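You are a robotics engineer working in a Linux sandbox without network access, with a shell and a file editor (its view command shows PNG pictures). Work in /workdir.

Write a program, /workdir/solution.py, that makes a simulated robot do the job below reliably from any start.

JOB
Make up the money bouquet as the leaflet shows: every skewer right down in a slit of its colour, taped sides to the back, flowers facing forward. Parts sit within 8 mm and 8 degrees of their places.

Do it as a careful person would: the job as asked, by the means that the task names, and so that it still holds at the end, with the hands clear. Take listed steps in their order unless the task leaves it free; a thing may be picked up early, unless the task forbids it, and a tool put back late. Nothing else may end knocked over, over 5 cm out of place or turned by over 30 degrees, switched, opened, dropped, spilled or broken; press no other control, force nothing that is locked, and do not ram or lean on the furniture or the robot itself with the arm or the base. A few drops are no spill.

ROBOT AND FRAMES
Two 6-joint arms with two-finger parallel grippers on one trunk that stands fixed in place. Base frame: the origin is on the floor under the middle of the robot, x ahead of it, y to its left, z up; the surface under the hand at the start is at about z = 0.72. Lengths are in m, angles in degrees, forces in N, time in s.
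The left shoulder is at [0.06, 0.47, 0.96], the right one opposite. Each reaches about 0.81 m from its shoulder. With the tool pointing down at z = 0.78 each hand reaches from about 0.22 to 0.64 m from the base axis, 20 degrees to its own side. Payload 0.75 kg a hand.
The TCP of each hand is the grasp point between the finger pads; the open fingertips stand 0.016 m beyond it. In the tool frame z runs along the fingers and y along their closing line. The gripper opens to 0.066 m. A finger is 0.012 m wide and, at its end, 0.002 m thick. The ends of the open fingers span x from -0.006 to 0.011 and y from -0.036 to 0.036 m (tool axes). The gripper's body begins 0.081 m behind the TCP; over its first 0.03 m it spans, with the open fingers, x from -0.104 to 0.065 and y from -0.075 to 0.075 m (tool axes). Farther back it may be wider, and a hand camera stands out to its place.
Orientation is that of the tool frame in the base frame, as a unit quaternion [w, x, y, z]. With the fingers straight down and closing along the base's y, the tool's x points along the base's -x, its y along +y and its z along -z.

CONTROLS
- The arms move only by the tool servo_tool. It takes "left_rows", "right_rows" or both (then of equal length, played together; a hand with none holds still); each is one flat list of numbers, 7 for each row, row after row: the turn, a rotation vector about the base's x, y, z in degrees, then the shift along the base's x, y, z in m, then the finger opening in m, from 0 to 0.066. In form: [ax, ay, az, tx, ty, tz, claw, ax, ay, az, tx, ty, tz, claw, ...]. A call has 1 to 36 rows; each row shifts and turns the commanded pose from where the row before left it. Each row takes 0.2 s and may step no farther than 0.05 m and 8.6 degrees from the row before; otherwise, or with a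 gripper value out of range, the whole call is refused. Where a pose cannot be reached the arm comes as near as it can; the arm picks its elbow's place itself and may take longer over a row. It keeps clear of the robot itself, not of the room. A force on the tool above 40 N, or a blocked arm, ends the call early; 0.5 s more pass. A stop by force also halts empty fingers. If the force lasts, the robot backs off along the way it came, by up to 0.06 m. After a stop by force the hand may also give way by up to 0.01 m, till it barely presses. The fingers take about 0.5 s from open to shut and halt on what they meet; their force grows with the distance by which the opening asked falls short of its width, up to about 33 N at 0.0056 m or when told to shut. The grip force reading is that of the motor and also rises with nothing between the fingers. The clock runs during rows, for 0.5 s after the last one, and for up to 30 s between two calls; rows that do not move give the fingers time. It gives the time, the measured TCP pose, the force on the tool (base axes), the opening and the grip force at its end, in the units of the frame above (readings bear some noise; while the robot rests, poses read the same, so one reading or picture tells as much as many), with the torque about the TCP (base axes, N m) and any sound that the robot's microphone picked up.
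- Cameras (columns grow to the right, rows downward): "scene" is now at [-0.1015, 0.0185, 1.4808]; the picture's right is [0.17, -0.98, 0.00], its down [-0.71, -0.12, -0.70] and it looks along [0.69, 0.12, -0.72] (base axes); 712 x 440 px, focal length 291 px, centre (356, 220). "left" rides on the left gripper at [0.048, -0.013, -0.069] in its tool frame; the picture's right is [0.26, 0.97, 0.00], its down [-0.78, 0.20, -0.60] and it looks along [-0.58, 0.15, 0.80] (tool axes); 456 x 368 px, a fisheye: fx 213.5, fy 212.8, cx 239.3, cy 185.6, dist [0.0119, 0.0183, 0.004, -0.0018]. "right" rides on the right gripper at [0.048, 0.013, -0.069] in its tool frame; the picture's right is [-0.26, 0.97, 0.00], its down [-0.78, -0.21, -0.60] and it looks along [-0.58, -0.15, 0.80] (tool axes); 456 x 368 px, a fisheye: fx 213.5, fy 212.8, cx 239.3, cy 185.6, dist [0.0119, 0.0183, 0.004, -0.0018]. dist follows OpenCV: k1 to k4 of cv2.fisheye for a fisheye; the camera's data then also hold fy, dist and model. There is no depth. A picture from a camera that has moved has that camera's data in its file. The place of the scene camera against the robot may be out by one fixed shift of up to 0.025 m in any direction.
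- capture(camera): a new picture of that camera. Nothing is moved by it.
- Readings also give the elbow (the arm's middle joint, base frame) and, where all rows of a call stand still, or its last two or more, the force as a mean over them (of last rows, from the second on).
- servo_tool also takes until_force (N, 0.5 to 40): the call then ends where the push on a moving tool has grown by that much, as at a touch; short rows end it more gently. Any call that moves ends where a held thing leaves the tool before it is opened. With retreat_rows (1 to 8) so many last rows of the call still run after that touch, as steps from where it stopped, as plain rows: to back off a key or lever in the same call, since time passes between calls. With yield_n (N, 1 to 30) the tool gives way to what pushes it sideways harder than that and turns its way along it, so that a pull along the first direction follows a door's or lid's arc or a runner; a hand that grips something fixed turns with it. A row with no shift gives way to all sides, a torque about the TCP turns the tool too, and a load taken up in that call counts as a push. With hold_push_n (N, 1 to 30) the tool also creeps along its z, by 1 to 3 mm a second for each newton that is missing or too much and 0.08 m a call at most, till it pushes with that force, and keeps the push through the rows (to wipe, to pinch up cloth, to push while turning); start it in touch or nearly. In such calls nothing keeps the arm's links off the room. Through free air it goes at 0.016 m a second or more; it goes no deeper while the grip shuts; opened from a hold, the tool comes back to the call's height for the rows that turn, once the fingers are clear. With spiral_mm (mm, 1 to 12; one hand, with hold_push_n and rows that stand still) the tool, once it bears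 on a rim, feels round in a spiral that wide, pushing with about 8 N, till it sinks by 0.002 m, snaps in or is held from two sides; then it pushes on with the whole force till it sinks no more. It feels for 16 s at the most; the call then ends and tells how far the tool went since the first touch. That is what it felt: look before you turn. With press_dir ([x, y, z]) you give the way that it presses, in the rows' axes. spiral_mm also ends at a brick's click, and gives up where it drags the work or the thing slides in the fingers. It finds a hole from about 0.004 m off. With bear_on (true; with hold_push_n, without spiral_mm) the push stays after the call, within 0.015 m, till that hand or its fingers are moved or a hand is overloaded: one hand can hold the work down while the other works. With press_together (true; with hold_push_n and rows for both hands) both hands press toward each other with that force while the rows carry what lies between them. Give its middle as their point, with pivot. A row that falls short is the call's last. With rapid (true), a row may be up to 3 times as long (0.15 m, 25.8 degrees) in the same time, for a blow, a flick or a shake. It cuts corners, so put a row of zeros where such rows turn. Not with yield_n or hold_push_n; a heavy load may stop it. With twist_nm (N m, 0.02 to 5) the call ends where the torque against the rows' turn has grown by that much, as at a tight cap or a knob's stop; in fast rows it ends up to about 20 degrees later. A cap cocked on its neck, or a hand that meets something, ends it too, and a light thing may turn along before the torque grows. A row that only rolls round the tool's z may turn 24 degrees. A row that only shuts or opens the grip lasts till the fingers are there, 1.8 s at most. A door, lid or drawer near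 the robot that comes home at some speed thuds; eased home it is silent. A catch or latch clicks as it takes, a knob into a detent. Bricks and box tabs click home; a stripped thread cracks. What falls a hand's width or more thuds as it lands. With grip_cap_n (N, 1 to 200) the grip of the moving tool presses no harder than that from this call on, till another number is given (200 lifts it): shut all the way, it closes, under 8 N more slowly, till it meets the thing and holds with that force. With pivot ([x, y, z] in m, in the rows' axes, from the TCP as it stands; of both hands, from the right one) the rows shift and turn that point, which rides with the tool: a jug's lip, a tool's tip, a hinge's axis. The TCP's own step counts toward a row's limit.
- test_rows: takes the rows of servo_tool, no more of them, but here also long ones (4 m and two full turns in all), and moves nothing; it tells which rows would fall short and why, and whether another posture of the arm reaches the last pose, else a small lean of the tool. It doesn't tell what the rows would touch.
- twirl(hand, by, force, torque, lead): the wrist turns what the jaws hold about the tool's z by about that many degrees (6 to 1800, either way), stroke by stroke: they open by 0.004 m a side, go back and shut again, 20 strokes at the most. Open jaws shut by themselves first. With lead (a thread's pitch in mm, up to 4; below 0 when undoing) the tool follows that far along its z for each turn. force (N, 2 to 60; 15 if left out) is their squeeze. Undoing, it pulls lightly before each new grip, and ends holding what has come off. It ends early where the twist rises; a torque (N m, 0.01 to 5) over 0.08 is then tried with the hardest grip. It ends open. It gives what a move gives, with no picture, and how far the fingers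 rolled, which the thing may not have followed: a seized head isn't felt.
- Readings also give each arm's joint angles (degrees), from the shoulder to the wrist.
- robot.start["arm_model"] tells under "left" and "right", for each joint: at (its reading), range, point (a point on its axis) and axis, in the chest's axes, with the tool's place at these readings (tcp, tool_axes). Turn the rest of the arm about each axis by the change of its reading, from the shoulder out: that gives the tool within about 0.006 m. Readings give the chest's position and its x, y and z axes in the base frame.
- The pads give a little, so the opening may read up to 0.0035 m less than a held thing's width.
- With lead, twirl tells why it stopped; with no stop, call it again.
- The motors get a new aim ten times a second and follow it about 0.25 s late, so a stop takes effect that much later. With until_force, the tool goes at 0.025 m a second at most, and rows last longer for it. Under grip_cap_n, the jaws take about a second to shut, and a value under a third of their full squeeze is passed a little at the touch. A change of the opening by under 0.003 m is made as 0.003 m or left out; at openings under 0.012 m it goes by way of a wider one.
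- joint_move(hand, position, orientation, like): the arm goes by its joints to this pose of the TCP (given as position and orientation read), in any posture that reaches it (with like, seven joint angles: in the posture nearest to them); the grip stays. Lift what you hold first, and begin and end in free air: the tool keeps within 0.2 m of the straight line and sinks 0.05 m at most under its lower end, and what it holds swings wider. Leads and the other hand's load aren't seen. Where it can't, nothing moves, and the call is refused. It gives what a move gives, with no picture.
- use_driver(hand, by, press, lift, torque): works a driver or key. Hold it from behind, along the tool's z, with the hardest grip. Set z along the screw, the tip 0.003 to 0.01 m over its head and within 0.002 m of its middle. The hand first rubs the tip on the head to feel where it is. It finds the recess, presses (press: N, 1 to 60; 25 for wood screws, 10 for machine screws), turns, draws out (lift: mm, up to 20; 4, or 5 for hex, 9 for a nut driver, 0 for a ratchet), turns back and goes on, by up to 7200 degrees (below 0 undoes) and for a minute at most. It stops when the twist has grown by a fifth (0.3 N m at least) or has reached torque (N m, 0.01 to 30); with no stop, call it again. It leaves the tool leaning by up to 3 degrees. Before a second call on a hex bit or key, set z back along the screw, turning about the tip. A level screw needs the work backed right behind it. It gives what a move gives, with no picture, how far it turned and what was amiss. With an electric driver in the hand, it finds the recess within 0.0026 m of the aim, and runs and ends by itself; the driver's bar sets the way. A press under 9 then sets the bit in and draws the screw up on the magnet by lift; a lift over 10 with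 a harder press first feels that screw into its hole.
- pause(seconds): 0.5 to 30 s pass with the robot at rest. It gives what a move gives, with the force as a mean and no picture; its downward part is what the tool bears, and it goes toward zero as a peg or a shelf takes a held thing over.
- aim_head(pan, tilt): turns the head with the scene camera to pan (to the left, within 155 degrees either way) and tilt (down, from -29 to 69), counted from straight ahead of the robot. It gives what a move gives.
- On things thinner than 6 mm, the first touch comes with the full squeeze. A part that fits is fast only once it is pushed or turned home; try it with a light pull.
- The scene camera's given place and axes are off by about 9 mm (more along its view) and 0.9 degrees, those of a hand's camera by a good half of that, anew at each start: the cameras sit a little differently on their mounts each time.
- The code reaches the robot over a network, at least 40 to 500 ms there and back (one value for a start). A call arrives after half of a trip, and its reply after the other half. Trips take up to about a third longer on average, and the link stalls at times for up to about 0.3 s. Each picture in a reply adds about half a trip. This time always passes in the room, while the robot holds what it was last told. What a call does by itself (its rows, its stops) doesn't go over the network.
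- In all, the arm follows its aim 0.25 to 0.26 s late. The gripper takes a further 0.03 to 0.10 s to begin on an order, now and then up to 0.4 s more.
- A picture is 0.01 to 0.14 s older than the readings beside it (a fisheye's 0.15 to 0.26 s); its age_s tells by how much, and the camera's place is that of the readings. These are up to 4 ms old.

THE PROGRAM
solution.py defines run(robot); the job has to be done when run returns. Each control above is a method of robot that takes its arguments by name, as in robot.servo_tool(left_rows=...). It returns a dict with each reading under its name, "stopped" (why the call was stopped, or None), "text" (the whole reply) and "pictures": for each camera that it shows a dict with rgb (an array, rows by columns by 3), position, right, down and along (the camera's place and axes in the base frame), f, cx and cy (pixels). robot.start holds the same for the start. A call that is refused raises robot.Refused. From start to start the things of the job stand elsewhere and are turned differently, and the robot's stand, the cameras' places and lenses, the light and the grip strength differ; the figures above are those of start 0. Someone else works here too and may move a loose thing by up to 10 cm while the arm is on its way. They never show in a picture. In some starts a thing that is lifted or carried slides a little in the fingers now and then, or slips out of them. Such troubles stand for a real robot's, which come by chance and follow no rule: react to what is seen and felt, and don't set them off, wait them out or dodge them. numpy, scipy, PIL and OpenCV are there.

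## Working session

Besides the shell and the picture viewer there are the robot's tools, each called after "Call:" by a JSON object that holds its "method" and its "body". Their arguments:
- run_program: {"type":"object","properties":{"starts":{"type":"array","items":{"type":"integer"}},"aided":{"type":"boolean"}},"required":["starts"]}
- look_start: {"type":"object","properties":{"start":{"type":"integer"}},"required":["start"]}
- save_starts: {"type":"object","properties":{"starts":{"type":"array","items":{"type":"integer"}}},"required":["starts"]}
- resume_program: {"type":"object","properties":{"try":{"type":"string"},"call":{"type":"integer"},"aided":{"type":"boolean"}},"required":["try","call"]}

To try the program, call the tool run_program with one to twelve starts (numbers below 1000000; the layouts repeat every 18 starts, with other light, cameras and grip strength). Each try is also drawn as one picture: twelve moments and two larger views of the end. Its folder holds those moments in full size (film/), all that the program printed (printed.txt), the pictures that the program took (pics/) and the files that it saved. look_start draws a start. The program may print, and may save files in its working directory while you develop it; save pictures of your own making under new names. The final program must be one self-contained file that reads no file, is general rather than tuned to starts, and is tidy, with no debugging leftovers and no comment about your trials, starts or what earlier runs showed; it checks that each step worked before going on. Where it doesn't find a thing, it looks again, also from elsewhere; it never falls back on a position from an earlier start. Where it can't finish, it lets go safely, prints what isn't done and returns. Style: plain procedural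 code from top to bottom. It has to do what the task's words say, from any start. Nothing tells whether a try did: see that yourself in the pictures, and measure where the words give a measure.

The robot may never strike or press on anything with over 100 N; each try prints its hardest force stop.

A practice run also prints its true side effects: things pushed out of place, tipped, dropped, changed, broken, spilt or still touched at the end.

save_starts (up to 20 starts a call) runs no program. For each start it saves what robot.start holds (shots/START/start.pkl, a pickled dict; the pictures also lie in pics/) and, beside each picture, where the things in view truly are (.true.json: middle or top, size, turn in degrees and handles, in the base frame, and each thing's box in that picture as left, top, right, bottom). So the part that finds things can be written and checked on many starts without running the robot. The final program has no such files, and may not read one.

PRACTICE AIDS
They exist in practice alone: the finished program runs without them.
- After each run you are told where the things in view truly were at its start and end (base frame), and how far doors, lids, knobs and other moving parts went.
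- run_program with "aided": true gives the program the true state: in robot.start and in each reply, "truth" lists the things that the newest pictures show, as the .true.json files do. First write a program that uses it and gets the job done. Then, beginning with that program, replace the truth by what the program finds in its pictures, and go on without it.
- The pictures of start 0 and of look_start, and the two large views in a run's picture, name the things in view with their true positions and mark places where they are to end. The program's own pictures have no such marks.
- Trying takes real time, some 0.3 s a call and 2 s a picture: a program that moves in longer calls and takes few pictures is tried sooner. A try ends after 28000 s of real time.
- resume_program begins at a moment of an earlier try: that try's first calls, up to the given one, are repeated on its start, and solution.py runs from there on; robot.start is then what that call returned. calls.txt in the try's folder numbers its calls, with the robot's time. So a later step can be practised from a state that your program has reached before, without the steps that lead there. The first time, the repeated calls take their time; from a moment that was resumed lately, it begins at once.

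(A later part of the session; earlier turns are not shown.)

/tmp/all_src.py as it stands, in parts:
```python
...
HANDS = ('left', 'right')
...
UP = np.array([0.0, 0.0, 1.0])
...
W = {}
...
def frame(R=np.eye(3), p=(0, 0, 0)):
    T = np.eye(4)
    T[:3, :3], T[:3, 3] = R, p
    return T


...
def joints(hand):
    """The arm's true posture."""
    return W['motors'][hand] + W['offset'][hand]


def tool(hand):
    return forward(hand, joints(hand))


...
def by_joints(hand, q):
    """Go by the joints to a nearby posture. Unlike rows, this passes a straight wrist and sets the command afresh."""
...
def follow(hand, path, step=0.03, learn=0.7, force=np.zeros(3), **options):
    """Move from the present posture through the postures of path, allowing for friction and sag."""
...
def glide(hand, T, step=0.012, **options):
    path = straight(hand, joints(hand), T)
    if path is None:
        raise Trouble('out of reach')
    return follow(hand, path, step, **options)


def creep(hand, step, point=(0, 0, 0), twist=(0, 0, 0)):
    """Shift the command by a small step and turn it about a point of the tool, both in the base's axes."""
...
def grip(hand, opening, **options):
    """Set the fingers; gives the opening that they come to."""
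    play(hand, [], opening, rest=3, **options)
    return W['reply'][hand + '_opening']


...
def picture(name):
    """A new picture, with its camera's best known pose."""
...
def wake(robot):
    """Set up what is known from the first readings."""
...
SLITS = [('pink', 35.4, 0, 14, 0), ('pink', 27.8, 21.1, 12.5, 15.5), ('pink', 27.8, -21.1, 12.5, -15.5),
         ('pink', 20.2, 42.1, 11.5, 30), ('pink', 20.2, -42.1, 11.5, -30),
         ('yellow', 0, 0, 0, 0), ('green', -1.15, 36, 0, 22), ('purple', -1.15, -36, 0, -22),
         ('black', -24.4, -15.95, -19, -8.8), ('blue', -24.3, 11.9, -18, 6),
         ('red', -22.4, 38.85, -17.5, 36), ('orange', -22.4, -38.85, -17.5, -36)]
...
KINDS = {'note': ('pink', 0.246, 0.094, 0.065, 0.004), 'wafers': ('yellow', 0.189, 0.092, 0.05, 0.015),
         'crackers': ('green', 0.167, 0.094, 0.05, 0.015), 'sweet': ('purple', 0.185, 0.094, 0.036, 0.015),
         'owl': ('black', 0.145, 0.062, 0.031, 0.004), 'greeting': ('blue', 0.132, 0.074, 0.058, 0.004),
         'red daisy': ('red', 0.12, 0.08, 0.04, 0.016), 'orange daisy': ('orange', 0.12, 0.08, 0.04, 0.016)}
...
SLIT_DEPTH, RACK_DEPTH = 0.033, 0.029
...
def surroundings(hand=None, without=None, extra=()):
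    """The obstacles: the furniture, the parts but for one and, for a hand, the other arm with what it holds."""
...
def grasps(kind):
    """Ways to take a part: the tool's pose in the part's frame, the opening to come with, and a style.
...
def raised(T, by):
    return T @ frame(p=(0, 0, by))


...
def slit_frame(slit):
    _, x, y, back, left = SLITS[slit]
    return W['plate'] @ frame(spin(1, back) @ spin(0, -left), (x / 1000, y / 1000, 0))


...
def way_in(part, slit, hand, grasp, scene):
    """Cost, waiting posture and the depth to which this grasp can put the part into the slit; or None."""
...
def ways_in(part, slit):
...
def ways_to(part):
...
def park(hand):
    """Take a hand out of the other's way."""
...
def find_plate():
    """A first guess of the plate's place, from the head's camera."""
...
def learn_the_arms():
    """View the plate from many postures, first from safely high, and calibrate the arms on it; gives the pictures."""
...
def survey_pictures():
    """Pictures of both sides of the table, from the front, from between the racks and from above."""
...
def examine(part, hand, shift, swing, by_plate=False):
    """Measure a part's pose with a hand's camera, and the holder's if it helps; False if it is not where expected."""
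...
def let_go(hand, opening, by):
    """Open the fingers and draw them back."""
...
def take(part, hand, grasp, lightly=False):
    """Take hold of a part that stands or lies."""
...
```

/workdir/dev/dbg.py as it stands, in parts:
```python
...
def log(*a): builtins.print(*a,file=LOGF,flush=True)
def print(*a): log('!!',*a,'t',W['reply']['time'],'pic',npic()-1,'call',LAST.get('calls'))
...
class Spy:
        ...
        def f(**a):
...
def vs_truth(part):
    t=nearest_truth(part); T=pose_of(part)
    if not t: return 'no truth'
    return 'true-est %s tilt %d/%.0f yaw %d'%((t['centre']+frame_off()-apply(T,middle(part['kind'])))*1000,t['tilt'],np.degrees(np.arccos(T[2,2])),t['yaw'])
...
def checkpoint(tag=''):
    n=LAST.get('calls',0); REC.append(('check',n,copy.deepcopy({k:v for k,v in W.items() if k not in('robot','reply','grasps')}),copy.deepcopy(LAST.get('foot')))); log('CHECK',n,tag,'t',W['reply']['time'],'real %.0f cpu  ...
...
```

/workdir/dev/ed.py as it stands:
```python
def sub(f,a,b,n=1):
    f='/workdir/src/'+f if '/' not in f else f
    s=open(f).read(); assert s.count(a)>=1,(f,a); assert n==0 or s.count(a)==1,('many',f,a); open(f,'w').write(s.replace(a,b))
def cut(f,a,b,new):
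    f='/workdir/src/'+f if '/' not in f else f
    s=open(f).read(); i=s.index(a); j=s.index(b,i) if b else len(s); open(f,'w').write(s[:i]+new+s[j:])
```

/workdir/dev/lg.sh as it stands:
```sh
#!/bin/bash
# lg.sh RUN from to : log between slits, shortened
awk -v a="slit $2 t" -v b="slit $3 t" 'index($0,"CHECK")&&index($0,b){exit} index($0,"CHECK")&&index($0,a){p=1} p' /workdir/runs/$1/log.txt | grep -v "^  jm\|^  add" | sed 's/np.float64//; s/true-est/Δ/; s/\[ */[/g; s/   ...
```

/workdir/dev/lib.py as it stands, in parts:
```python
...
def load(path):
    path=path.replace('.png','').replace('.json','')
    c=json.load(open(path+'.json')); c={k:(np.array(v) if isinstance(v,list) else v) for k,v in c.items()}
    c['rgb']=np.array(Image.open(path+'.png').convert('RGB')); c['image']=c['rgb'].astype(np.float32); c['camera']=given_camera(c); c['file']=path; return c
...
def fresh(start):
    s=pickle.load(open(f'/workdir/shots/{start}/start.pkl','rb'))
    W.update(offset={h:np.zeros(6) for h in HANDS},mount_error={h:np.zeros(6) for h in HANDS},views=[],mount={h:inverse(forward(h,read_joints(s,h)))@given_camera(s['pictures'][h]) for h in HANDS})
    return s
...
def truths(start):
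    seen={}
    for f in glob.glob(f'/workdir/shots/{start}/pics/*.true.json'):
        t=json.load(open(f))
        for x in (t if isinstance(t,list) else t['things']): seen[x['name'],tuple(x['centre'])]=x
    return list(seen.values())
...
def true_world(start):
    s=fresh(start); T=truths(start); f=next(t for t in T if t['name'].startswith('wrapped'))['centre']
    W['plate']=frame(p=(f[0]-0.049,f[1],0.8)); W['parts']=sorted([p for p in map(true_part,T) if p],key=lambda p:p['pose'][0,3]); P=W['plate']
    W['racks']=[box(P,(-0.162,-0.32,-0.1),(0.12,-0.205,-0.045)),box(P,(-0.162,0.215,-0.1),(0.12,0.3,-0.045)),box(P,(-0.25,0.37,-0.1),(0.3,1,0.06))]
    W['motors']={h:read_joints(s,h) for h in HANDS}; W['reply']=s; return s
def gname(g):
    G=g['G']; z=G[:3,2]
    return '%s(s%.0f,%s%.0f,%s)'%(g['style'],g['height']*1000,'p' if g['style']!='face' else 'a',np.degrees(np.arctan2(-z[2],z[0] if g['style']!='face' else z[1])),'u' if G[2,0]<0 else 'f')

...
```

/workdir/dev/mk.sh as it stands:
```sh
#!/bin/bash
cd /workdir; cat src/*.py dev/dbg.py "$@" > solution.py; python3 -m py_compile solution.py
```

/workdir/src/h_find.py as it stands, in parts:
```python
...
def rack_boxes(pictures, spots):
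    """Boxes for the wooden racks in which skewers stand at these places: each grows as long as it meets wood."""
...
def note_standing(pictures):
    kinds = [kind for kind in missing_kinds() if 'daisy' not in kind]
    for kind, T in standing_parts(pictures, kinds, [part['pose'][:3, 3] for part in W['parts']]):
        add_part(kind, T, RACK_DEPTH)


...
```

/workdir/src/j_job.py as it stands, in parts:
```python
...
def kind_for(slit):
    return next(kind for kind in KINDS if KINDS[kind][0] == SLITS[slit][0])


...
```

```bash
cd /workdir && dev/lg.sh 026_start7 6 7 250 | head -14; echo; dev/lg.sh 026_start0 5 6 250 | grep -v "glance\|enter\|home" | head -40; cat dev/pv.py; cat dev/lib.py | head -60
```

```text
CHECK 1042 slit 6 t 2171.0 real 1515 cpu 114 pic 204
 examine r True pic 204-205 rot [-0. -1.6] tip [-0.8 -4.1 -0. ] sd 0.5 6.0 22 Δ [4.6 2.6 1.7] tilt 1/2 yaw -90
 PICK crackers ('right', (2.6), 'face(s147,a15,u) > front(s57,p30,u)')
 grip r 0.0126 5.6
STOPPED 2231.5 servo_tool stopped in row 7 (right hand): the held thing left the tool [] call 1067
 mv r t 2232.3 to [587.4 -345.7 924. ] err [0.2 0.4 -14.9] [0.4 -0.2 0.2] F [0.6, -0.8, -0.5] w 0.0008 STOP
 PASS r face(s147,a15,u) > front(s57,p30,u) call 1068
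STOPPED 2236.9 servo_tool stopped in row 11 (right hand): the held thing left the tool [] call 1069
 mv r t 2237.8 to [408.9 52.1 944.6] err [223.8 -332.6 167.5] [18.3 -28.5 3.7] F [-1.6, 0.0, -0.8] w 0.0 STOP
 examine l False pic 206-210 206x 207x 208x 210x rot [3.3 -0.3] tip [0.8 10.5 0.4] sd 5.0 5.0 2 Δ [296.6 -340.1 -129.2] tilt 70/2 yaw -84
 examine l False pic 215-218 215x 216x 217x 218x Δ [311.3 -292.3 -150.1] tilt 70/52 yaw -84
 find_in_hand False Δ [311.3 -292.3 -150.1] tilt 70/52 yaw -84
 examine l False pic 223-227 223x 224x 225x 227x rot [-0.6 0.2] tip [1.6 8.4 -0.1] sd 7.2 7.0 2 Δ [296.7 -339.8 -129.3] tilt 70/2 yaw -84
 find_in_hand False Δ [296.7 -339.8 -129.3] tilt 70/2 yaw -84

CHECK 485 slit 5 t 1135.2 real 823 cpu 62 pic 81
 examine r False pic 81-81 rot [-0.1 -0.3] tip [-1.8 0.6 -0. ] sd 6.0 6.0 2 Δ [-0.9 -0.2 1.5] tilt 1/0 yaw -90
!! yellow slit: it is not where it was t 1150.3 pic 81 call 490
 loose wafers 0 pic 81
 loose wafers 2 pic 83
 examine r True pic 86-87 rot [-0.1 -1.3] tip [-7.6 -0.7 -0.1] sd 0.6 6.0 22 Δ [18.8 -7.9 1.8] tilt 1/1 yaw -90
 PICK wafers ('right', (2.0), 'face(s169,a75,u) > edge(s60,p20,f)')
 grip r 0.0267 5.4
 PASS r face(s169,a74,u) > edge(s60,p20,f) call 526
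 examine l False pic 88-92 88x 89x 91x 92x rot [-0.2 -0.2] tip [-5.8 6.3 -0. ] sd 7.4 5.0 2 Δ [239.1 -246.2 -56.8] tilt 2/14 yaw -90
 examine l False pic 97-98 97x 98x Δ [286.1 -229.3 -74.7] tilt 2/34 yaw -90
 find_in_hand False Δ [286.1 -229.3 -74.7] tilt 2/34 yaw -90
 examine l False pic 103-107 103x 105x 106x 107x rot [-1.7 -0.9] tip [-5.2 18.4 -0.3] sd 9.6 7.0 2 Δ [219.9 -249.9 -64.9] tilt 2/29 yaw -90
 find_in_hand False Δ [219.9 -249.9 -64.9] tilt 2/29 yaw -90
!! yellow slit: it is no longer in the hand t 1396.3 pic 107 call 585
 loose wafers 0 pic 107
 loose wafers 2 pic 109
 examine r True pic 112-114 rot [1.1 -1. ] tip [2.6 -0.1 -0. ] sd 0.8 6.0 222 Δ [2.3 1.5 1.6] tilt 2/1 yaw -90
 PICK wafers ('right', (2.0), 'face(s169,a60,u) > edge(s60,p20,f)')
 grip r 0.0141 8.2
STOPPED 1488.7 servo_tool stopped in row 5 (right hand): the held thing left the tool [] call 621
 mv r t 1489.7 to [572.3 -217.9 946.3] err [2.4 2.5 -11.9] [0.4 -1.5 -0.1] F [2.4, 0.7, 0.5] w 0.0006 STOP
 PASS r face(s169,a60,u) > edge(s60,p20,f) call 622
STOPPED 1494.2 servo_tool stopped in row 4 (right hand): the held thing left the tool [] call 623
 mv r t 1495.3 to [397.3 44.3 965.5] err [203.6 -281.2 23. ] [-25.7 -24.9 -4.6] F [0.6, -0.7, -0.2] w 0.0 STOP
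 examine l False pic 115-118 115x 116x 117x 118x Δ [208.2 -292.3 -81.1] tilt 1/37 yaw -90
 examine l False pic 123-126 123x 124x 125x 126x Δ [207.2 -228.6 -94.1] tilt 1/41 yaw -90
 find_in_hand False Δ [207.2 -228.6 -94.1] tilt 1/41 yaw -90
 examine l False pic 131-134 131x 132x 133x 134x Δ [199. -206.5 -114.5] tilt 1/68 yaw -90
 find_in_hand False Δ [199. -206.5 -114.5] tilt 1/68 yaw -90
!! yellow slit: it is no longer in the hand t 1652.3 pic 134 call 688
 loose wafers 0 pic 134
 loose wafers 2 pic 136
 examine r True pic 139-140 rot [-0.3 -1. ] tip [3.2 -3.2 0.1] sd 0.5 6.0 22 Δ [1.6 0.4 1.6] tilt 1/1 yaw -90
 PICK wafers ('right', (2.0), 'face(s169,a60,u) > edge(s60,p20,f)')
!! yellow slit: the hand met something t 1745.6 pic 140 call 722
 examine r True pic 141-142 rot [0. -0.] tip [-0.7 -0.4 -0. ] sd 0.7 6.0 22 Δ [2.3 0.9 1.6] tilt 1/1 yaw -90
 PICK wafers ('right', (2.2), 'face(s169,a75,f) > edge(s60,p20,f)')
 grip r 0.0128 7.0
 PASS r face(s169,a75,f) > edge(s60,p20,f) call 739
"""pv.py RUN scale i j k..: pictures with the believed parts/slits drawn in"""
exec(open('/workdir/dev/lib.py').read())
P=recpics(sys.argv[1]); sc=float(sys.argv[2]); ims=[]
run=glob.glob(f'/workdir/runs/{sys.argv[1]}*')[0]; REC,w=pickle.load(open(run+'/rec.pkl','rb')); cams={r[1]:r[2] for r in REC if r[0]=='find'}
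for i in map(int,sys.argv[3:]):
    p=P[i]; p['camera']=cams.get(i,p['camera']); im=big(p,sc); im=np.ascontiguousarray((255*(im/255)**0.75).astype(np.uint8)); e=p['extra']
    if e.get('plate') is not None: dots(im,project(p,apply(e['plate'],[(x/1000,y/1000,0) for _,x,y,_,_ in SLITS])),(255,255,255),sc)
    for q in e['parts'] or []:
        T=p['tools'][q['hand']]@q['hold'] if q['hand'] else q['pose']; X=apply(T,[(0,0,s) for s in np.arange(0,KINDS[q['kind']][2]+1e-4,0.01)])
        if (X[0]-p['camera'][:3,3])@p['camera'][:3,2]>0: dots(im,project(p,X),(255,0,0) if q['hand'] else (0,255,0),sc)
    cv2.putText(im,str(i)+p['name'][0],(3,16),0,0.6,(255,255,0)); ims.append(im)
show(tile(ims,min(len(ims),max(1,int(1900/ims[0].shape[1])))))
import sys,glob,json,pickle,time,os
_src=''.join(open(f).read() for f in sorted(glob.glob('/workdir/src/*.py')))
open('/tmp/all_src.py','w').write(_src)
exec(compile(_src,'/tmp/all_src.py','exec'))
from PIL import Image
np.set_printoptions(precision=2,suppress=True,linewidth=200)
def load(path):
    path=path.replace('.png','').replace('.json','')
    c=json.load(open(path+'.json')); c={k:(np.array(v) if isinstance(v,list) else v) for k,v in c.items()}
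    c['rgb']=np.array(Image.open(path+'.png').convert('RGB')); c['image']=c['rgb'].astype(np.float32); c['camera']=given_camera(c); c['file']=path; return c
def show(im,scale=1,out='/workdir/pics/z.png'):
    im=np.clip(im,0,255).astype(np.uint8)
    if scale!=1: im=cv2.resize(im,None,fx=scale,fy=scale,interpolation=cv2.INTER_CUBIC)
    Image.fromarray(im).save(out)
def tile(ims,cols):
    h=max(i.shape[0] for i in ims); w=max(i.shape[1] for i in ims); M=np.zeros((h*((len(ims)+cols-1)//cols),w*cols,3),np.uint8)
    for k,i in enumerate(ims):
        i=np.clip(i,0,255); i=np.dstack([i]*3) if i.ndim==2 else i
        M[(k//cols)*h:(k//cols)*h+i.shape[0],(k%cols)*w:(k%cols)*w+i.shape[1]]=i
    return M
def dots(im,uv,col,scale=1,r=1):
    for u in np.reshape(uv,(-1,2)):
        if np.all(abs(u)<3000): cv2.circle(im,tuple(np.round(((u+0.5)*scale-0.5)*16).astype(int)),r*16,col,-1,cv2.LINE_AA,4)
def big(pic,scale): return cv2.resize(pic['rgb'],None,fx=scale,fy=scale,interpolation=cv2.INTER_CUBIC)
def runlog(run):
    """(pic file, last reply) pairs from an xlib log"""
    L=pickle.load(open(f'/workdir/runs/{run}/log.pkl','rb')); files=[f for f in sorted(glob.glob(f'/workdir/runs/{run}/pics/*.png')) if '/000_' not in f]
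    out=[]; last=None
    for t,r in L:
        if t=='move': last=r
        if t.startswith('cap'): out.append((files[len(out)],last))
    return out
def fresh(start):
    s=pickle.load(open(f'/workdir/shots/{start}/start.pkl','rb'))
    W.update(offset={h:np.zeros(6) for h in HANDS},mount_error={h:np.zeros(6) for h in HANDS},views=[],mount={h:inverse(forward(h,read_joints(s,h)))@given_camera(s['pictures'][h]) for h in HANDS})
    return s
def recpics(run):
    """pictures of a dbg run, with calibrated cameras and both tool poses"""
    run=glob.glob(f'/workdir/runs/{run}*')[0]; REC,w=pickle.load(open(run+'/rec.pkl','rb')); W.update(w)
    files=[f for f in sorted(glob.glob(run+'/pics/*.png'),key=lambda f:int(f.split('/')[-1].split('_')[0])) if '/000_' not in f]; out=[]
    for f,r in zip(files,[r for r in REC if r[0]=='pic']):
        p=load(f); p['name']=r[1]; p['tools']=r[3]; p['extra']=r[4]
        if r[2] is not None: p['camera']=r[2]
        elif r[1] in HANDS: p['camera']=r[3][r[1]]@camera_in_tool(r[1])
        p['open']=unhidden(p,r[1],(r[4].get('claws') or {}).get(r[1],0.04)) if r[1] in HANDS else np.ones(p['image'].shape[:2],np.float32)
        out.append(p)
    return out
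def rectify(p,T,xr,yr,cell,tick=0.02):
    """plane z=0 of frame T; columns x, rows -y"""
    X,Y=np.meshgrid(np.arange(*xr,cell),np.arange(yr[1],yr[0],-cell)); im=sample(p['image'],project(p,apply(T,np.dstack([X,Y,0*X])))); im=np.ascontiguousarray((255*(np.clip(im,0,255)/255)**0.6).astype(np.uint8)); ov=im.copy()
    for x in np.arange(np.ceil(xr[0]/tick)*tick,xr[1],tick): u=int(round((x-xr[0])/cell)); cv2.line(ov,(u,0),(u,9999),(255,255,0) if abs(x)<1e-6 else (0,255,255),1); cv2.putText(im,'%d'%round(x*1000),(u+1,10),0,0.35,(255,0,0)); cv2.putText(ov,'%d'%round(x*1000),(u+1,10),0,0.35,(255,0,0))
    for y in np.arange(np.ceil(yr[0]/tick)*tick,yr[1],tick): v=int(round((yr[1]-y)/cell)); cv2.line(ov,(0,v),(9999,v),(255,255,0) if abs(y)<1e-6 else (0,255,255),1); cv2.putText(im,'%d'%round(y*1000),(1,v-1),0,0.35,(255,0,0)); cv2.putText(ov,'%d'%round(y*1000),(1,v-1),0,0.35,(255,0,0))
    return cv2.addWeighted(im,0.7,ov,0.3,0)
NAMES={'banknote':'note','yellow w':'wafers','green cr':'crackers','purple sweet on':'sweet','black ow':'owl','blue gre':'greeting','red silk':'red daisy','orange s':'orange daisy'}
def truths(start):
    seen={}
    for f in glob.glob(f'/workdir/shots/{start}/pics/*.true.json'):
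        t=json.load(open(f))
        for x in (t if isinstance(t,list) else t['things']): seen[x['name'],tuple(x['centre'])]=x
    return list(seen.values())
```

```bash
cd /workdir && python3 - <<'EOF'
import pickle
REC,w=pickle.load(open('runs/026_start0/rec.pkl','rb'))
ps=[r for r in REC if r[0]=='pic' and r[4]['truth']]
keys=set()
for r in ps:
    for t in r[4]['truth']: keys|=set(t)
print(keys)
seen={}
for r in ps[:40]:
    for t in r[4]['truth']: seen.setdefault(t['name'],t)
for n,t in seen.items(): print(n,{k:v for k,v in t.items() if k in('centre','size','tilt','yaw')})
EOF
cat dev/v6.py; tail -5 runs/026_start0/printed.txt
```

```text
{'centre', 'yaw', 'size', 'foot_top_z', 'tilt', 'name'}
banknote on a skewer {'centre': [0.342, 0.255, 0.849], 'size': [0.065, 0.004, 0.246], 'yaw': -90.0, 'tilt': 1}
yellow wafers on a skewer {'centre': [0.577, -0.205, 0.82], 'size': [0.05, 0.015, 0.189], 'yaw': -90.0, 'tilt': 1}
green crackers on a skewer {'centre': [0.538, -0.28, 0.809], 'size': [0.05, 0.015, 0.167], 'yaw': -90.0, 'tilt': 1}
purple sweet on a skewer {'centre': [0.497, -0.205, 0.818], 'size': [0.036, 0.015, 0.185], 'yaw': -90.0, 'tilt': 1}
blue greeting on a skewer {'centre': [0.464, -0.28, 0.792], 'size': [0.058, 0.004, 0.132], 'yaw': -90.0, 'tilt': 1}
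black owl on a skewer {'centre': [0.424, -0.205, 0.798], 'size': [0.031, 0.004, 0.145], 'yaw': -90.0, 'tilt': 1}
red silk daisy {'centre': [0.286, -0.156, 0.728], 'size': [0.04, 0.016, 0.12], 'yaw': 157.0, 'tilt': 90}
orange silk daisy {'centre': [0.34, -0.103, 0.728], 'size': [0.04, 0.016, 0.12], 'yaw': -139.0, 'tilt': 90}
pink thank-you topper {'centre': [0.426, 0.456, 0.78], 'size': [0.062, 0.005, 0.109], 'yaw': -90.0, 'tilt': 1}
wrapped foot with marked slits {'centre': [0.535, 0.02, 0.868], 'size': [0.417, 0.223, 0.272], 'yaw': -90.0, 'tilt': 0}
purple sweet carton {'centre': [0.32, 0.46, 0.755], 'size': [0.038, 0.016, 0.07], 'yaw': -90.0, 'tilt': 0}
bouquet leaflet {'centre': [0.786, 0.02, 1.069], 'size': [0.42, 0.193, 0.265], 'yaw': -90.0, 'tilt': 0}
small round tier {'centre': [0.57, 0.485, 0.762], 'size': [0.122, 0.124, 0.085], 'yaw': -90.0, 'tilt': 0}
exec(open('/workdir/dev/lib.py').read())
fresh(0); W['grasps']={k:grasps(k) for k in KINDS}
for st in map(int,sys.argv[1:]):
    true_world(st); print('=== start',st,W['plate'][:3,3])
    for slit in range(12):
        t0=time.time()
        cands=[p for p in W['parts'] if KINDS[p['kind']][0]==SLITS[slit][0] and not p.get('placed')]
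        if not cands: continue
        p=cands[0]; I=ways_in(p,slit); b=best_pick(p,slit,I)
        if b:
            h=b[1] if len(b[2])%2 else OTHER[b[1]]
            print(slit,p['kind'][:6],'%.1f'%b[0],b[1][0].upper(),' > '.join(map(gname,b[2])),'d%.0f'%(1000*way_in(p,slit,h,b[2][-1],surroundings(without=p))[2]),'%.1fs'%(time.time()-t0))
        else: print(slit,p['kind'],'NONE',len(I),len(ways_out(p)))
        p['pose']=raised(slit_frame(slit),-SLIT_DEPTH); p['placed']=True
```

```bash
cd /workdir && mkdir -p bak/026 && cp -r src bak/026/ && python3 - <<'EOF'
import pickle
caps={0:12,1:16,2:22,3:200}
d={round(pickle.load(open(f'shots/{s}/start.pkl','rb'))['left_position'][0],4):c for s,c in caps.items()}
print(d)
open('dev/y2.py','w').write('''CAPS=%r
def experiment(robot):
    global GENTLE_GRIP
    GENTLE_GRIP=CAPS[min(CAPS,key=lambda x:abs(x-robot.start['left_position'][0]))]; log('CAP',GENTLE_GRIP)
    wake(robot); W['grasps']={kind:grasps(kind) for kind in KINDS}
    for hand in HANDS:
        by_joints(hand, joints(hand)); follow(hand, [joints(hand) - (0, 0.22, 0, 0, 0, 0)], learn=0); grip(hand, 0.04)
    W['plate'] = find_plate(); pictures=learn_the_arms()+survey_pictures(); note_standing(pictures)
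    W['racks'] = rack_boxes(pictures, [part['pose'][:3, 3] for part in W['parts']]); checkpoint('ready'); W['verbose']=0
    for kind in ('sweet','crackers','wafers'):
        part=next(p for p in W['parts'] if p['kind']==kind)
        try:
            park('left'); grip('right',0.04,grip_cap_n=200); examine(part,'right',0.006,0.03)
            _,hand,g=min((w for w in ways_to(part) if w[2]['style']=='face' and w[1]=='right'),key=first); log(kind,gname(g))
            take(part,hand,g); picture(hand); T=tool(hand)
            for k in range(6):
                creep(hand,UP*0.005); r=W['reply']; log('   up %%.1f'%%((tool(hand)[2,3]-T[2,3])*1000),r[hand+'_force'],r[hand+'_opening'],r[hand+'_gripper_force'])
            picture(hand); log(vs_truth(part)); glide(hand,T,0.006,learn=0); part['hand']=None; let_go(hand,g['claw'],0.05)
        except Trouble as t: print(t); part['hand']=None; let_go('right',0.04,0.05)
    park('right')
'''%d)
EOF
dev/mk.sh dev/y2.py; sed -n 60,85p dev/lib.py
```

```text
{0.3679: 12, 0.2737: 16, 0.3196: 22, 0.3512: 200}
    return list(seen.values())
def true_part(t):
    kind=next((v for k,v in NAMES.items() if t['name'].startswith(k)),None)
    if not kind: return None
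    _,L,b,w,th=KINDS[kind]
    R=spin(2,t['yaw']+90)@spin(1,-t['tilt'] if t['tilt']>30 else 0)
    return dict(kind=kind,hand=None,sunk=RACK_DEPTH*(t['tilt']<30),pose=frame(R,t['centre'])@frame(p=(th/2-0.0015,0,-L/2)))
def true_world(start):
    s=fresh(start); T=truths(start); f=next(t for t in T if t['name'].startswith('wrapped'))['centre']
    W['plate']=frame(p=(f[0]-0.049,f[1],0.8)); W['parts']=sorted([p for p in map(true_part,T) if p],key=lambda p:p['pose'][0,3]); P=W['plate']
    W['racks']=[box(P,(-0.162,-0.32,-0.1),(0.12,-0.205,-0.045)),box(P,(-0.162,0.215,-0.1),(0.12,0.3,-0.045)),box(P,(-0.25,0.37,-0.1),(0.3,1,0.06))]
    W['motors']={h:read_joints(s,h) for h in HANDS}; W['reply']=s; return s
def gname(g):
    G=g['G']; z=G[:3,2]
    return '%s(s%.0f,%s%.0f,%s)'%(g['style'],g['height']*1000,'p' if g['style']!='face' else 'a',np.degrees(np.arctan2(-z[2],z[0] if g['style']!='face' else z[1])),'u' if G[2,0]<0 else 'f')

def true_parts(P):
    """true parts at the start, in the calibrated frame"""
    tr={}
    for p in P[::-1]:
        for t in p['extra'].get('truth') or []:
            if 'carton' not in t['name']: tr[t['name'],tuple(np.round(t['centre'],2)) if 'note' in t['name'] else 0]=t
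    foot=[t for t in tr.values() if t['name'].startswith('wrapped')][0]['centre']; off=W['plate'][:3,3]-(foot[0]-0.049,foot[1],0.797)
    parts=[q for q in map(true_part,tr.values()) if q]
    for q in parts: q['pose']=shifted(q['pose'],off)
    return parts
```

Call:
{"method": "run_program", "body": {"starts": [0,1,2,3], "aided": true}}

```text
start 0: the program ran to its end; ended at 567 s after 228 calls; force stops 0; side effects: none; picture: runs/027_start0/film.png
truly, at the start (base frame, m): banknote on a skewer middle [0.342, 0.255, 0.849], turned -90.0 degrees; banknote on a skewer middle [0.402, 0.3, 0.849], turned -90.0 degrees; banknote on a skewer middle [0.462, 0.255, 0.849], turned -90.0 degrees; banknote on a skewer middle [0.522, 0.3, 0.849], turned -90.0 degrees; banknote on a skewer middle [0.582, 0.255, 0.849], turned -90.0 degrees; yellow wafers on a skewer middle [0.577, -0.205, 0.82], turned -90.0 degrees; green crackers on a skewer middle [0.538, -0.28, 0.809], turned -90.0 degrees; purple sweet on a skewer middle [0.497, -0.205, 0.818], turned -90.0 degrees; blue greeting on a skewer middle [0.464, -0.28, 0.792], turned -90.0 degrees; black owl on a skewer middle [0.424, -0.205, 0.798], turned -90.0 degrees; red silk daisy middle [0.286, -0.156, 0.728], turned 157.0 degrees; orange silk daisy middle [0.34, -0.103, 0.728], turned -139.0 degrees; wrapped foot with marked slits middle [0.535, 0.02, 0.868], turned -90.0 degrees; pink thank-you topper middle [0.426, 0.456, 0.78], turned -90.0 degrees; purple sweet carton middle [0.32, 0.46, 0.755], turned -90.0 degrees; purple sweet carton middle [0.32, 0.53, 0.755], turned -90.0 degrees
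truly, at the end (base frame, m): banknote on a skewer middle [0.342, 0.255, 0.849], turned -90.0 degrees; banknote on a skewer middle [0.402, 0.3, 0.849], turned -90.0 degrees; banknote on a skewer middle [0.462, 0.255, 0.849], turned -90.0 degrees; banknote on a skewer middle [0.522, 0.3, 0.849], turned -90.0 degrees; banknote on a skewer middle [0.582, 0.255, 0.849], turned -90.0 degrees; yellow wafers on a skewer middle [0.577, -0.205, 0.82], turned -90.0 degrees; green crackers on a skewer middle [0.538, -0.281, 0.809], turned -90.0 degrees; purple sweet on a skewer middle [0.497, -0.205, 0.818], turned -90.0 degrees; blue greeting on a skewer middle [0.464, -0.28, 0.792], turned -90.0 degrees; black owl on a skewer middle [0.424, -0.205, 0.798], turned -90.0 degrees; red silk daisy middle [0.286, -0.156, 0.728], turned 157.0 degrees; orange silk daisy middle [0.34, -0.103, 0.728], turned -139.0 degrees; pink thank-you topper middle [0.426, 0.456, 0.78], turned -90.0 degrees; purple sweet carton middle [0.32, 0.46, 0.755], turned -90.0 degrees; purple sweet carton middle [0.32, 0.53, 0.755], turned -90.0 degrees; purple sweet carton middle [0.32, 0.6, 0.755], turned -90.0 degrees

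start 1: the program ran to its end; ended at 468 s after 223 calls; force stops 0; side effects: none; picture: runs/027_start1/film.png
truly, at the start (base frame, m): banknote on a skewer middle [0.392, 0.155, 0.849], turned -90.0 degrees; banknote on a skewer middle [0.452, 0.2, 0.849], turned -90.0 degrees; banknote on a skewer middle [0.512, 0.155, 0.849], turned -90.0 degrees; banknote on a skewer middle [0.572, 0.2, 0.849], turned -90.0 degrees; banknote on a skewer middle [0.632, 0.155, 0.849], turned -90.0 degrees; yellow wafers on a skewer middle [0.627, -0.305, 0.82], turned -90.0 degrees; green crackers on a skewer middle [0.588, -0.38, 0.809], turned -90.0 degrees; purple sweet on a skewer middle [0.547, -0.305, 0.818], turned -90.0 degrees; blue greeting on a skewer middle [0.514, -0.38, 0.792], turned -90.0 degrees; black owl on a skewer middle [0.474, -0.305, 0.798], turned -90.0 degrees; red silk daisy middle [0.425, -0.176, 0.728], turned -11.0 degrees; orange silk daisy middle [0.353, -0.079, 0.728], turned -118.0 degrees; purple sweet carton middle [0.37, 0.36, 0.755], turned -90.0 degrees; pink thank-you topper middle [0.476, 0.356, 0.78], turned -90.0 degrees; wrapped foot with marked slits middle [0.585, -0.08, 0.868], turned -90.0 degrees
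truly, at the end (base frame, m): banknote on a skewer middle [0.392, 0.155, 0.849], turned -90.0 degrees; banknote on a skewer middle [0.452, 0.2, 0.849], turned -90.0 degrees; banknote on a skewer middle [0.512, 0.155, 0.849], turned -90.0 degrees; banknote on a skewer middle [0.572, 0.2, 0.849], turned -90.0 degrees; banknote on a skewer middle [0.632, 0.155, 0.849], turned -90.0 degrees; yellow wafers on a skewer middle [0.627, -0.305, 0.82], turned -90.0 degrees; green crackers on a skewer middle [0.588, -0.381, 0.809], turned -90.0 degrees; purple sweet on a skewer middle [0.547, -0.306, 0.818], turned -90.0 degrees; blue greeting on a skewer middle [0.514, -0.38, 0.792], turned -90.0 degrees; black owl on a skewer middle [0.474, -0.305, 0.798], turned -90.0 degrees; red silk daisy middle [0.425, -0.176, 0.728], turned -11.0 degrees; orange silk daisy middle [0.353, -0.079, 0.728], turned -118.0 degrees; purple sweet carton middle [0.37, 0.43, 0.755], turned -90.0 degrees; purple sweet carton middle [0.37, 0.5, 0.755], turned -90.0 degrees; pink thank-you topper middle [0.476, 0.356, 0.78], turned -90.0 degrees; purple sweet carton middle [0.37, 0.36, 0.755], turned -90.0 degrees

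start 2: the program ran to its end; ended at 579 s after 224 calls; force stops 0; side effects: none; picture: runs/027_start2/film.png
truly, at the start (base frame, m): banknote on a skewer middle [0.292, 0.255, 0.849], turned -90.0 degrees; banknote on a skewer middle [0.352, 0.3, 0.849], turned -90.0 degrees; banknote on a skewer middle [0.412, 0.255, 0.849], turned -90.0 degrees; banknote on a skewer middle [0.472, 0.3, 0.849], turned -90.0 degrees; banknote on a skewer middle [0.532, 0.255, 0.849], turned -90.0 degrees; yellow wafers on a skewer middle [0.527, -0.205, 0.82], turned -90.0 degrees; green crackers on a skewer middle [0.488, -0.28, 0.809], turned -90.0 degrees; purple sweet on a skewer middle [0.447, -0.205, 0.818], turned -90.0 degrees; blue greeting on a skewer middle [0.414, -0.28, 0.792], turned -90.0 degrees; black owl on a skewer middle [0.374, -0.205, 0.798], turned -90.0 degrees; red silk daisy middle [0.256, -0.14, 0.728], turned 117.0 degrees; orange silk daisy middle [0.306, 0.007, 0.728], turned -112.0 degrees; wrapped foot with marked slits middle [0.485, 0.02, 0.868], turned -90.0 degrees; pink thank-you topper middle [0.376, 0.456, 0.78], turned -90.0 degrees; purple sweet carton middle [0.27, 0.46, 0.755], turned -90.0 degrees; bouquet leaflet middle [0.736, 0.02, 1.069], turned -90.0 degrees
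truly, at the end (base frame, m): banknote on a skewer middle [0.292, 0.255, 0.849], turned -90.0 degrees; banknote on a skewer middle [0.352, 0.3, 0.849], turned -90.0 degrees; banknote on a skewer middle [0.412, 0.255, 0.849], turned -90.0 degrees; banknote on a skewer middle [0.472, 0.3, 0.849], turned -90.0 degrees; banknote on a skewer middle [0.532, 0.255, 0.849], turned -90.0 degrees; yellow wafers on a skewer middle [0.527, -0.205, 0.82], turned -90.0 degrees; green crackers on a skewer middle [0.488, -0.28, 0.809], turned -88.0 degrees; purple sweet on a skewer middle [0.447, -0.205, 0.818], turned -90.0 degrees; blue greeting on a skewer middle [0.414, -0.28, 0.792], turned -90.0 degrees; black owl on a skewer middle [0.374, -0.205, 0.798], turned -90.0 degrees; red silk daisy middle [0.256, -0.14, 0.728], turned 117.0 degrees; orange silk daisy middle [0.306, 0.007, 0.728], turned -112.0 degrees; pink thank-you topper middle [0.376, 0.456, 0.78], turned -90.0 degrees; purple sweet carton middle [0.27, 0.46, 0.755], turned -90.0 degrees; purple sweet carton middle [0.27, 0.53, 0.755], turned -90.0 degrees; purple sweet carton middle [0.27, 0.6, 0.755], turned -90.0 degrees

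start 3: the program ran to its end; ended at 483 s after 208 calls; force stops 0; side effects: none; picture: runs/027_start3/film.png
truly, at the start (base frame, m): banknote on a skewer middle [0.342, 0.105, 0.849], turned -90.0 degrees; banknote on a skewer middle [0.402, 0.15, 0.849], turned -90.0 degrees; banknote on a skewer middle [0.462, 0.105, 0.849], turned -90.0 degrees; banknote on a skewer middle [0.522, 0.15, 0.849], turned -90.0 degrees; banknote on a skewer middle [0.582, 0.105, 0.849], turned -90.0 degrees; yellow wafers on a skewer middle [0.578, -0.355, 0.82], turned -90.0 degrees; green crackers on a skewer middle [0.538, -0.43, 0.809], turned -90.0 degrees; purple sweet on a skewer middle [0.498, -0.355, 0.818], turned -90.0 degrees; blue greeting on a skewer middle [0.464, -0.43, 0.792], turned -90.0 degrees; black owl on a skewer middle [0.424, -0.355, 0.798], turned -90.0 degrees; red silk daisy middle [0.346, -0.274, 0.728], turned 32.0 degrees; orange silk daisy middle [0.337, -0.086, 0.728], turned -164.0 degrees; wrapped foot with marked slits middle [0.536, -0.13, 0.868], turned -90.0 degrees; pink thank-you topper middle [0.426, 0.306, 0.78], turned -90.0 degrees; purple sweet carton middle [0.32, 0.31, 0.755], turned -90.0 degrees; purple sweet carton middle [0.32, 0.38, 0.755], turned -90.0 degrees
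truly, at the end (base frame, m): banknote on a skewer middle [0.342, 0.105, 0.849], turned -90.0 degrees; banknote on a skewer middle [0.402, 0.15, 0.849], turned -90.0 degrees; banknote on a skewer middle [0.462, 0.105, 0.849], turned -90.0 degrees; banknote on a skewer middle [0.522, 0.15, 0.849], turned -90.0 degrees; banknote on a skewer middle [0.582, 0.105, 0.849], turned -90.0 degrees; yellow wafers on a skewer middle [0.578, -0.356, 0.82], turned -90.0 degrees; green crackers on a skewer middle [0.538, -0.431, 0.809], turned -90.0 degrees; purple sweet on a skewer middle [0.498, -0.354, 0.818], turned -90.0 degrees; blue greeting on a skewer middle [0.464, -0.43, 0.792], turned -90.0 degrees; black owl on a skewer middle [0.424, -0.355, 0.798], turned -90.0 degrees; red silk daisy middle [0.346, -0.274, 0.728], turned 32.0 degrees; orange silk daisy middle [0.337, -0.086, 0.728], turned -164.0 degrees; purple sweet carton middle [0.32, 0.45, 0.755], turned -90.0 degrees; purple sweet carton middle [0.32, 0.52, 0.755], turned -90.0 degrees; purple sweet carton middle [0.32, 0.38, 0.755], turned -90.0 degrees; pink thank-you topper middle [0.426, 0.306, 0.78], turned -90.0 degrees
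```

```bash
cd /workdir; for s in 0 1 2 3; do grep -v "examine\|  add\|jm " runs/027_start$s/log.txt | sed 's/np.float64//' | cut -c1-130 | awk '/   up/{printf "%s|", $0; next} {print}' | sed 's/  */ /g' | cut -c1-420; done
```

```text
CAP 12
CHECK 133 ready t 379.6 real 217 cpu 14 pic 29
sweet face(s165,a75,u)
 grip r 0.0137 9.6
 up 0.2 [1.8, 0.2, -4.6] 0.0137 9.5| up 1.0 [4.7, 2.3, -8.2] 0.0139 10.4| up 3.4 [4.0, 1.2, -9.2] 0.0139 9.9| up 4.9 [5.2, 2.3, -9.6] 0.0139 10.2| up 8.3 [5.7, 1.3, -4.6] 0.0103 13.6| up 8.5 [6.0, 1.8, -15.1] 0.0103 13.9|true-est [ 5.8 1.6 -5.8] tilt 2/1 yaw -90
crackers face(s147,a60,u)
 grip r 0.0134 9.7
 up 0.1 [2.8, 1.1, -1.4] 0.0134 9.3| up 0.6 [2.3, 1.6, -10.4] 0.0137 10.3| up 2.1 [4.2, 1.8, -11.4] 0.0139 10.2| up 3.0 [6.9, 2.3, -12.4] 0.0139 11.0| up 5.3 [6.6, 1.5, -12.4] 0.0141 11.4| up 6.4 [11.5, 3.7, -11.8] 0.0141 11.4|true-est [ 5.9 5. -3.6] tilt 2/1 yaw -90
wafers face(s169,a60,u)
 grip r 0.0134 10.0
 up 0.1 [-2.2, -0.4, -4.0] 0.0134 9.8| up 0.4 [-1.0, -0.9, -8.3] 0.0134 9.4| up 2.3 [0.7, 0.7, -8.9] 0.0137 9.4| up 7.8 [-1.1, -0.9, -2.7] 0.0107 16.2| up 8.0 [0.3, 0.0, -7.1] 0.0099 14.2| up 11.5 [-3.0, -1.2, -4.9] 0.0097 12.7|true-est [ 5.6 3.9 -6.7] tilt 1/1 yaw -89
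CHECK 228 end t 567.0 real 335 cpu 19 pic 42
CAP 16
CHECK 125 ready t 300.6 real 177 cpu 13 pic 27
sweet face(s165,a90,u)
 grip r 0.0137 14.9
 up 0.1 [0.5, -0.8, -3.1] 0.0138 15.6| up 0.3 [3.5, 0.2, -9.6] 0.0138 15.3| up 0.5 [4.6, 0.0, -13.1] 0.0138 15.2| up 3.8 [4.6, 1.0, -13.5] 0.0138 15.2| up 7.4 [2.6, 0.3, -9.4] 0.0107 12.7| up 12.3 [4.3, 0.1, -8.7] 0.0098 14.4|true-est [ 3. 3.9 -9.6] tilt 2/1 yaw -90
crackers face(s147,a60,f)
 grip r 0.0124 13.7
 up -0.0 [5.0, 1.3, 1.4] 0.0124 14.1| up 0.3 [7.6, 0.9, -7.6] 0.0124 13.7| up 0.7 [11.2, 3.5, -14.1] 0.0124 14.3| up 2.8 [10.1, 3.5, -17.8] 0.0128 14.5| up 4.7 [11.6, 2.5, -16.4] 0.0126 14.9| up 7.4 [12.9, 2.7, -12.6] 0.0127 15.0|true-est [ 0.9 3.8 -4.7] tilt 2/1 yaw -90
wafers face(s169,a45,u)
 grip r 0.0126 13.6
 up -0.1 [-4.1, 0.3, 0.0] 0.0125 13.2| up 0.3 [-4.4, 1.6, -7.2] 0.0126 13.9| up 0.6 [-5.1, 1.5, -11.2] 0.0127 14.8| up 0.9 [-5.1, 1.3, -14.1] 0.013 14.9| up 5.6 [-2.2, -0.1, -5.5] 0.0131 15.5| up 10.9 [-1.7, -0.6, -4.5] 0.013 14.9|true-est [2. 1. 0.7] tilt 1/1 yaw -87
CHECK 223 end t 468.3 real 284 cpu 17 pic 40
CAP 22
CHECK 135 ready t 399.8 real 226 cpu 15 pic 29
sweet face(s165,a75,u)
 grip r 0.0131 20.9
 up 0.1 [0.9, -1.0, -4.7] 0.0131 21.1| up 0.6 [3.6, 1.4, -13.4] 0.0131 21.2| up 1.1 [7.0, 4.4, -16.9] 0.0132 21.6| up 1.3 [9.3, 5.3, -21.4] 0.0132 21.5| up 4.1 [10.8, 6.5, -17.7] 0.0132 18.7| up 6.8 [10.8, 6.1, -16.7] 0.0132 18.9|true-est [ 3.8 -0.1 -4.1] tilt 2/1 yaw -90
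crackers face(s147,a60,u)
 grip r 0.0132 20.7
 up 0.1 [2.6, 1.0, -0.1] 0.0132 20.5| up 0.2 [3.8, 1.2, -3.6] 0.0132 21.1| up 0.7 [7.8, 3.9, -14.2] 0.0133 21.2| up 1.2 [10.4, 5.1, -20.5] 0.0134 21.1| up 2.9 [11.3, 4.9, -19.2] 0.0136 19.9| up 4.4 [11.4, 4.0, -17.7] 0.0139 20.6|true-est [ 5.8 6.3 -1.6] tilt 2/1 yaw -90
wafers face(s169,a60,u)
 grip r 0.013 21.6
 up 0.2 [-0.7, -0.8, -3.0] 0.013 21.7| up 0.4 [1.2, 1.1, -6.4] 0.013 21.9| up 0.9 [2.7, 3.2, -13.8] 0.0135 20.5| up 1.8 [5.4, 3.3, -17.8] 0.0136 20.7| up 4.0 [4.1, 2.5, -15.6] 0.0135 20.6| up 7.0 [6.2, 3.0, -15.5] 0.0133 19.6|true-est [ 5.4 4.2 -4.4] tilt 2/2 yaw -90
CHECK 224 end t 578.7 real 338 cpu 18 pic 41
CAP 200
CHECK 118 ready t 306.3 real 175 cpu 13 pic 26
sweet face(s165,a75,u)
 grip r 0.013 32.5
 up 0.0 [2.6, 0.4, 0.4] 0.013 33.1| up 0.6 [4.0, 0.7, -7.6] 0.013 33.0| up 1.2 [6.1, 1.5, -16.4] 0.013 33.3| up 1.5 [9.8, 2.8, -21.5] 0.013 33.1| up 4.0 [11.2, 3.3, -22.0] 0.0128 32.8| up 6.3 [12.4, 2.1, -21.7] 0.0128 33.0|true-est [ 7. 0.9 -2.7] tilt 2/1 yaw -90
crackers face(s147,a60,f)
 grip r 0.0122 32.9
 up 0.1 [5.8, 1.4, -2.9] 0.0122 32.8| up 0.6 [9.1, 1.1, -11.0] 0.0122 33.4| up 1.0 [10.3, 2.7, -19.3] 0.0122 32.8| up 1.7 [13.4, 2.5, -24.5] 0.0122 33.0| up 3.8 [15.1, 1.7, -23.5] 0.0122 32.7| up 5.4 [17.1, 2.0, -25.0] 0.0122 33.7|true-est [ 7.4 2.7 -1.5] tilt 2/1 yaw -90
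wafers face(s169,a60,u)
 grip r 0.0126 33.1
 up -0.0 [2.6, 0.4, -0.6] 0.0126 32.5| up 0.2 [4.7, 1.1, -5.8] 0.0126 33.2| up 0.7 [5.2, 2.5, -14.0] 0.0128 32.5| up 1.1 [8.1, 2.4, -18.4] 0.0128 32.6| up 1.5 [10.7, 4.2, -24.0] 0.0128 32.4| up 4.4 [13.6, 3.7, -21.3] 0.013 33.3|true-est [ 6.6 2.5 -1.6] tilt 2/1 yaw -90
CHECK 208 end t 483.1 real 287 cpu 18 pic 38
```

```bash
cd /workdir && python3 - <<'EOF'
exec(open('dev/ed.py').read())
sub('dev/lib.py',"return dict(kind=kind,hand=None,sunk=","return dict(kind=kind,hand=None,slit=None,tried=[],sunk=")
EOF
cat > dev/v8.py <<'EOF'
exec(open('/workdir/dev/lib.py').read())
fresh(0); W['grasps']={k:grasps(k) for k in KINDS}
for st in map(int,sys.argv[1:]):
    true_world(st); out=[]
    for slit in range(12):
        cands=[p for p in W['parts'] if KINDS[p['kind']][0]==SLITS[slit][0] and p['slit'] is None]
        if not cands: cands=[dict(kind=kind_for(slit),hand=None,slit=None,tried=[],sunk=0,pose=frame(p=(0,0,5)))]; W['parts']+=cands
        p=cands[0]; I=[w for w in ways_in(p,slit) if w[2]['style']!='face']; sc=surroundings(without=p)
        s='%d:'%slit
        for h in HANDS:
            J=[w for w in I if w[1]==h]
            if J: s+=' %s%d %s d%.0f'%(h[0].upper(),len(J),gname(J[0][2]).replace('front','').replace('edge','e'),1000*way_in(p,slit,h,J[0][2],sc)[2])
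        out.append(s); p['pose']=raised(slit_frame(slit),-SLIT_DEPTH); p['slit']=slit
    print('== start',st,W['plate'][:2,3],' | '.join(out))
EOF
export OPENBLAS_NUM_THREADS=1; python3 - <<'EOF'
exec(open('/workdir/dev/lib.py').read())
d={}
for st in range(18):
    T=truths(st); f=next(t for t in T if t['name'].startswith('wrapped'))['centre']; d.setdefault((round(f[0]-0.049,2),round(f[1],2)),[]).append(st)
print(sorted(d.items()))
EOF
python3 dev/v8.py 0 1 2 3
```

```text
== start 0 [0.49 0.02] 0: L34 (s77,p20,u) d35 R22 (s77,p20,u) d35 | 1: L12 (s57,p40,u) d35 | 2: L1 e(s42,p20,f) d27 R12 (s57,p40,u) d35 | 3: L1 (s47,p40,u) d23 | 4: R1 (s47,p40,u) d23 | 5: L14 (s55,p30,u) d35 R12 (s55,p30,u) d35 | 6: L4 (s57,p30,u) d19 | 7: R4 (s57,p30,u) d19 | 8: | 9: L2 (s52,p30,u) d19 R1 (s47,p40,u) d19 | 10: | 11:
== start 1 [ 0.54 -0.08] 0: R34 (s67,p40,u) d35 | 1: R5 e(s42,p20,f) d27 | 2: R12 (s57,p40,u) d35 | 3: L1 (s47,p40,u) d23 | 4: | 5: R13 (s55,p30,u) d35 | 6: L4 (s57,p30,u) d19 R4 (s57,p30,u) d19 | 7: R4 (s57,p30,u) d19 | 8: | 9: R4 (s52,p30,u) d19 | 10: | 11:
== start 2 [0.44 0.02] 0: L33 (s67,p40,u) d35 R33 (s77,p20,u) d35 | 1: L12 (s57,p40,u) d35 | 2: L8 (s52,p30,u) d31 R12 (s57,p40,u) d35 | 3: L1 (s47,p40,u) d23 | 4: R1 (s47,p40,u) d23 | 5: L12 (s55,p30,u) d35 R12 (s55,p30,u) d35 | 6: L4 (s57,p30,u) d19 | 7: L3 (s57,p30,u) d19 R4 (s57,p30,u) d19 | 8: | 9: L2 (s52,p30,u) d19 R2 (s47,p40,u) d19 | 10: | 11:
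== start 3 [ 0.49 -0.13] 0: R34 (s67,p40,u) d35 | 1: R10 (s57,p40,u) d35 | 2: R12 (s52,p30,u) d31 | 3: L1 (s47,p40,u) d23 R1 (s47,p40,u) d23 | 4: | 5: R13 (s55,p30,u) d35 | 6: L2 (s57,p30,u) d19 R4 (s57,p30,u) d19 | 7: R4 (s57,p30,u) d19 | 8: | 9: R2 (s52,p30,u) d19 | 10: | 11:Traceback (most recent call last):
  File "<stdin>", line 4, in <module>
StopIteration
```

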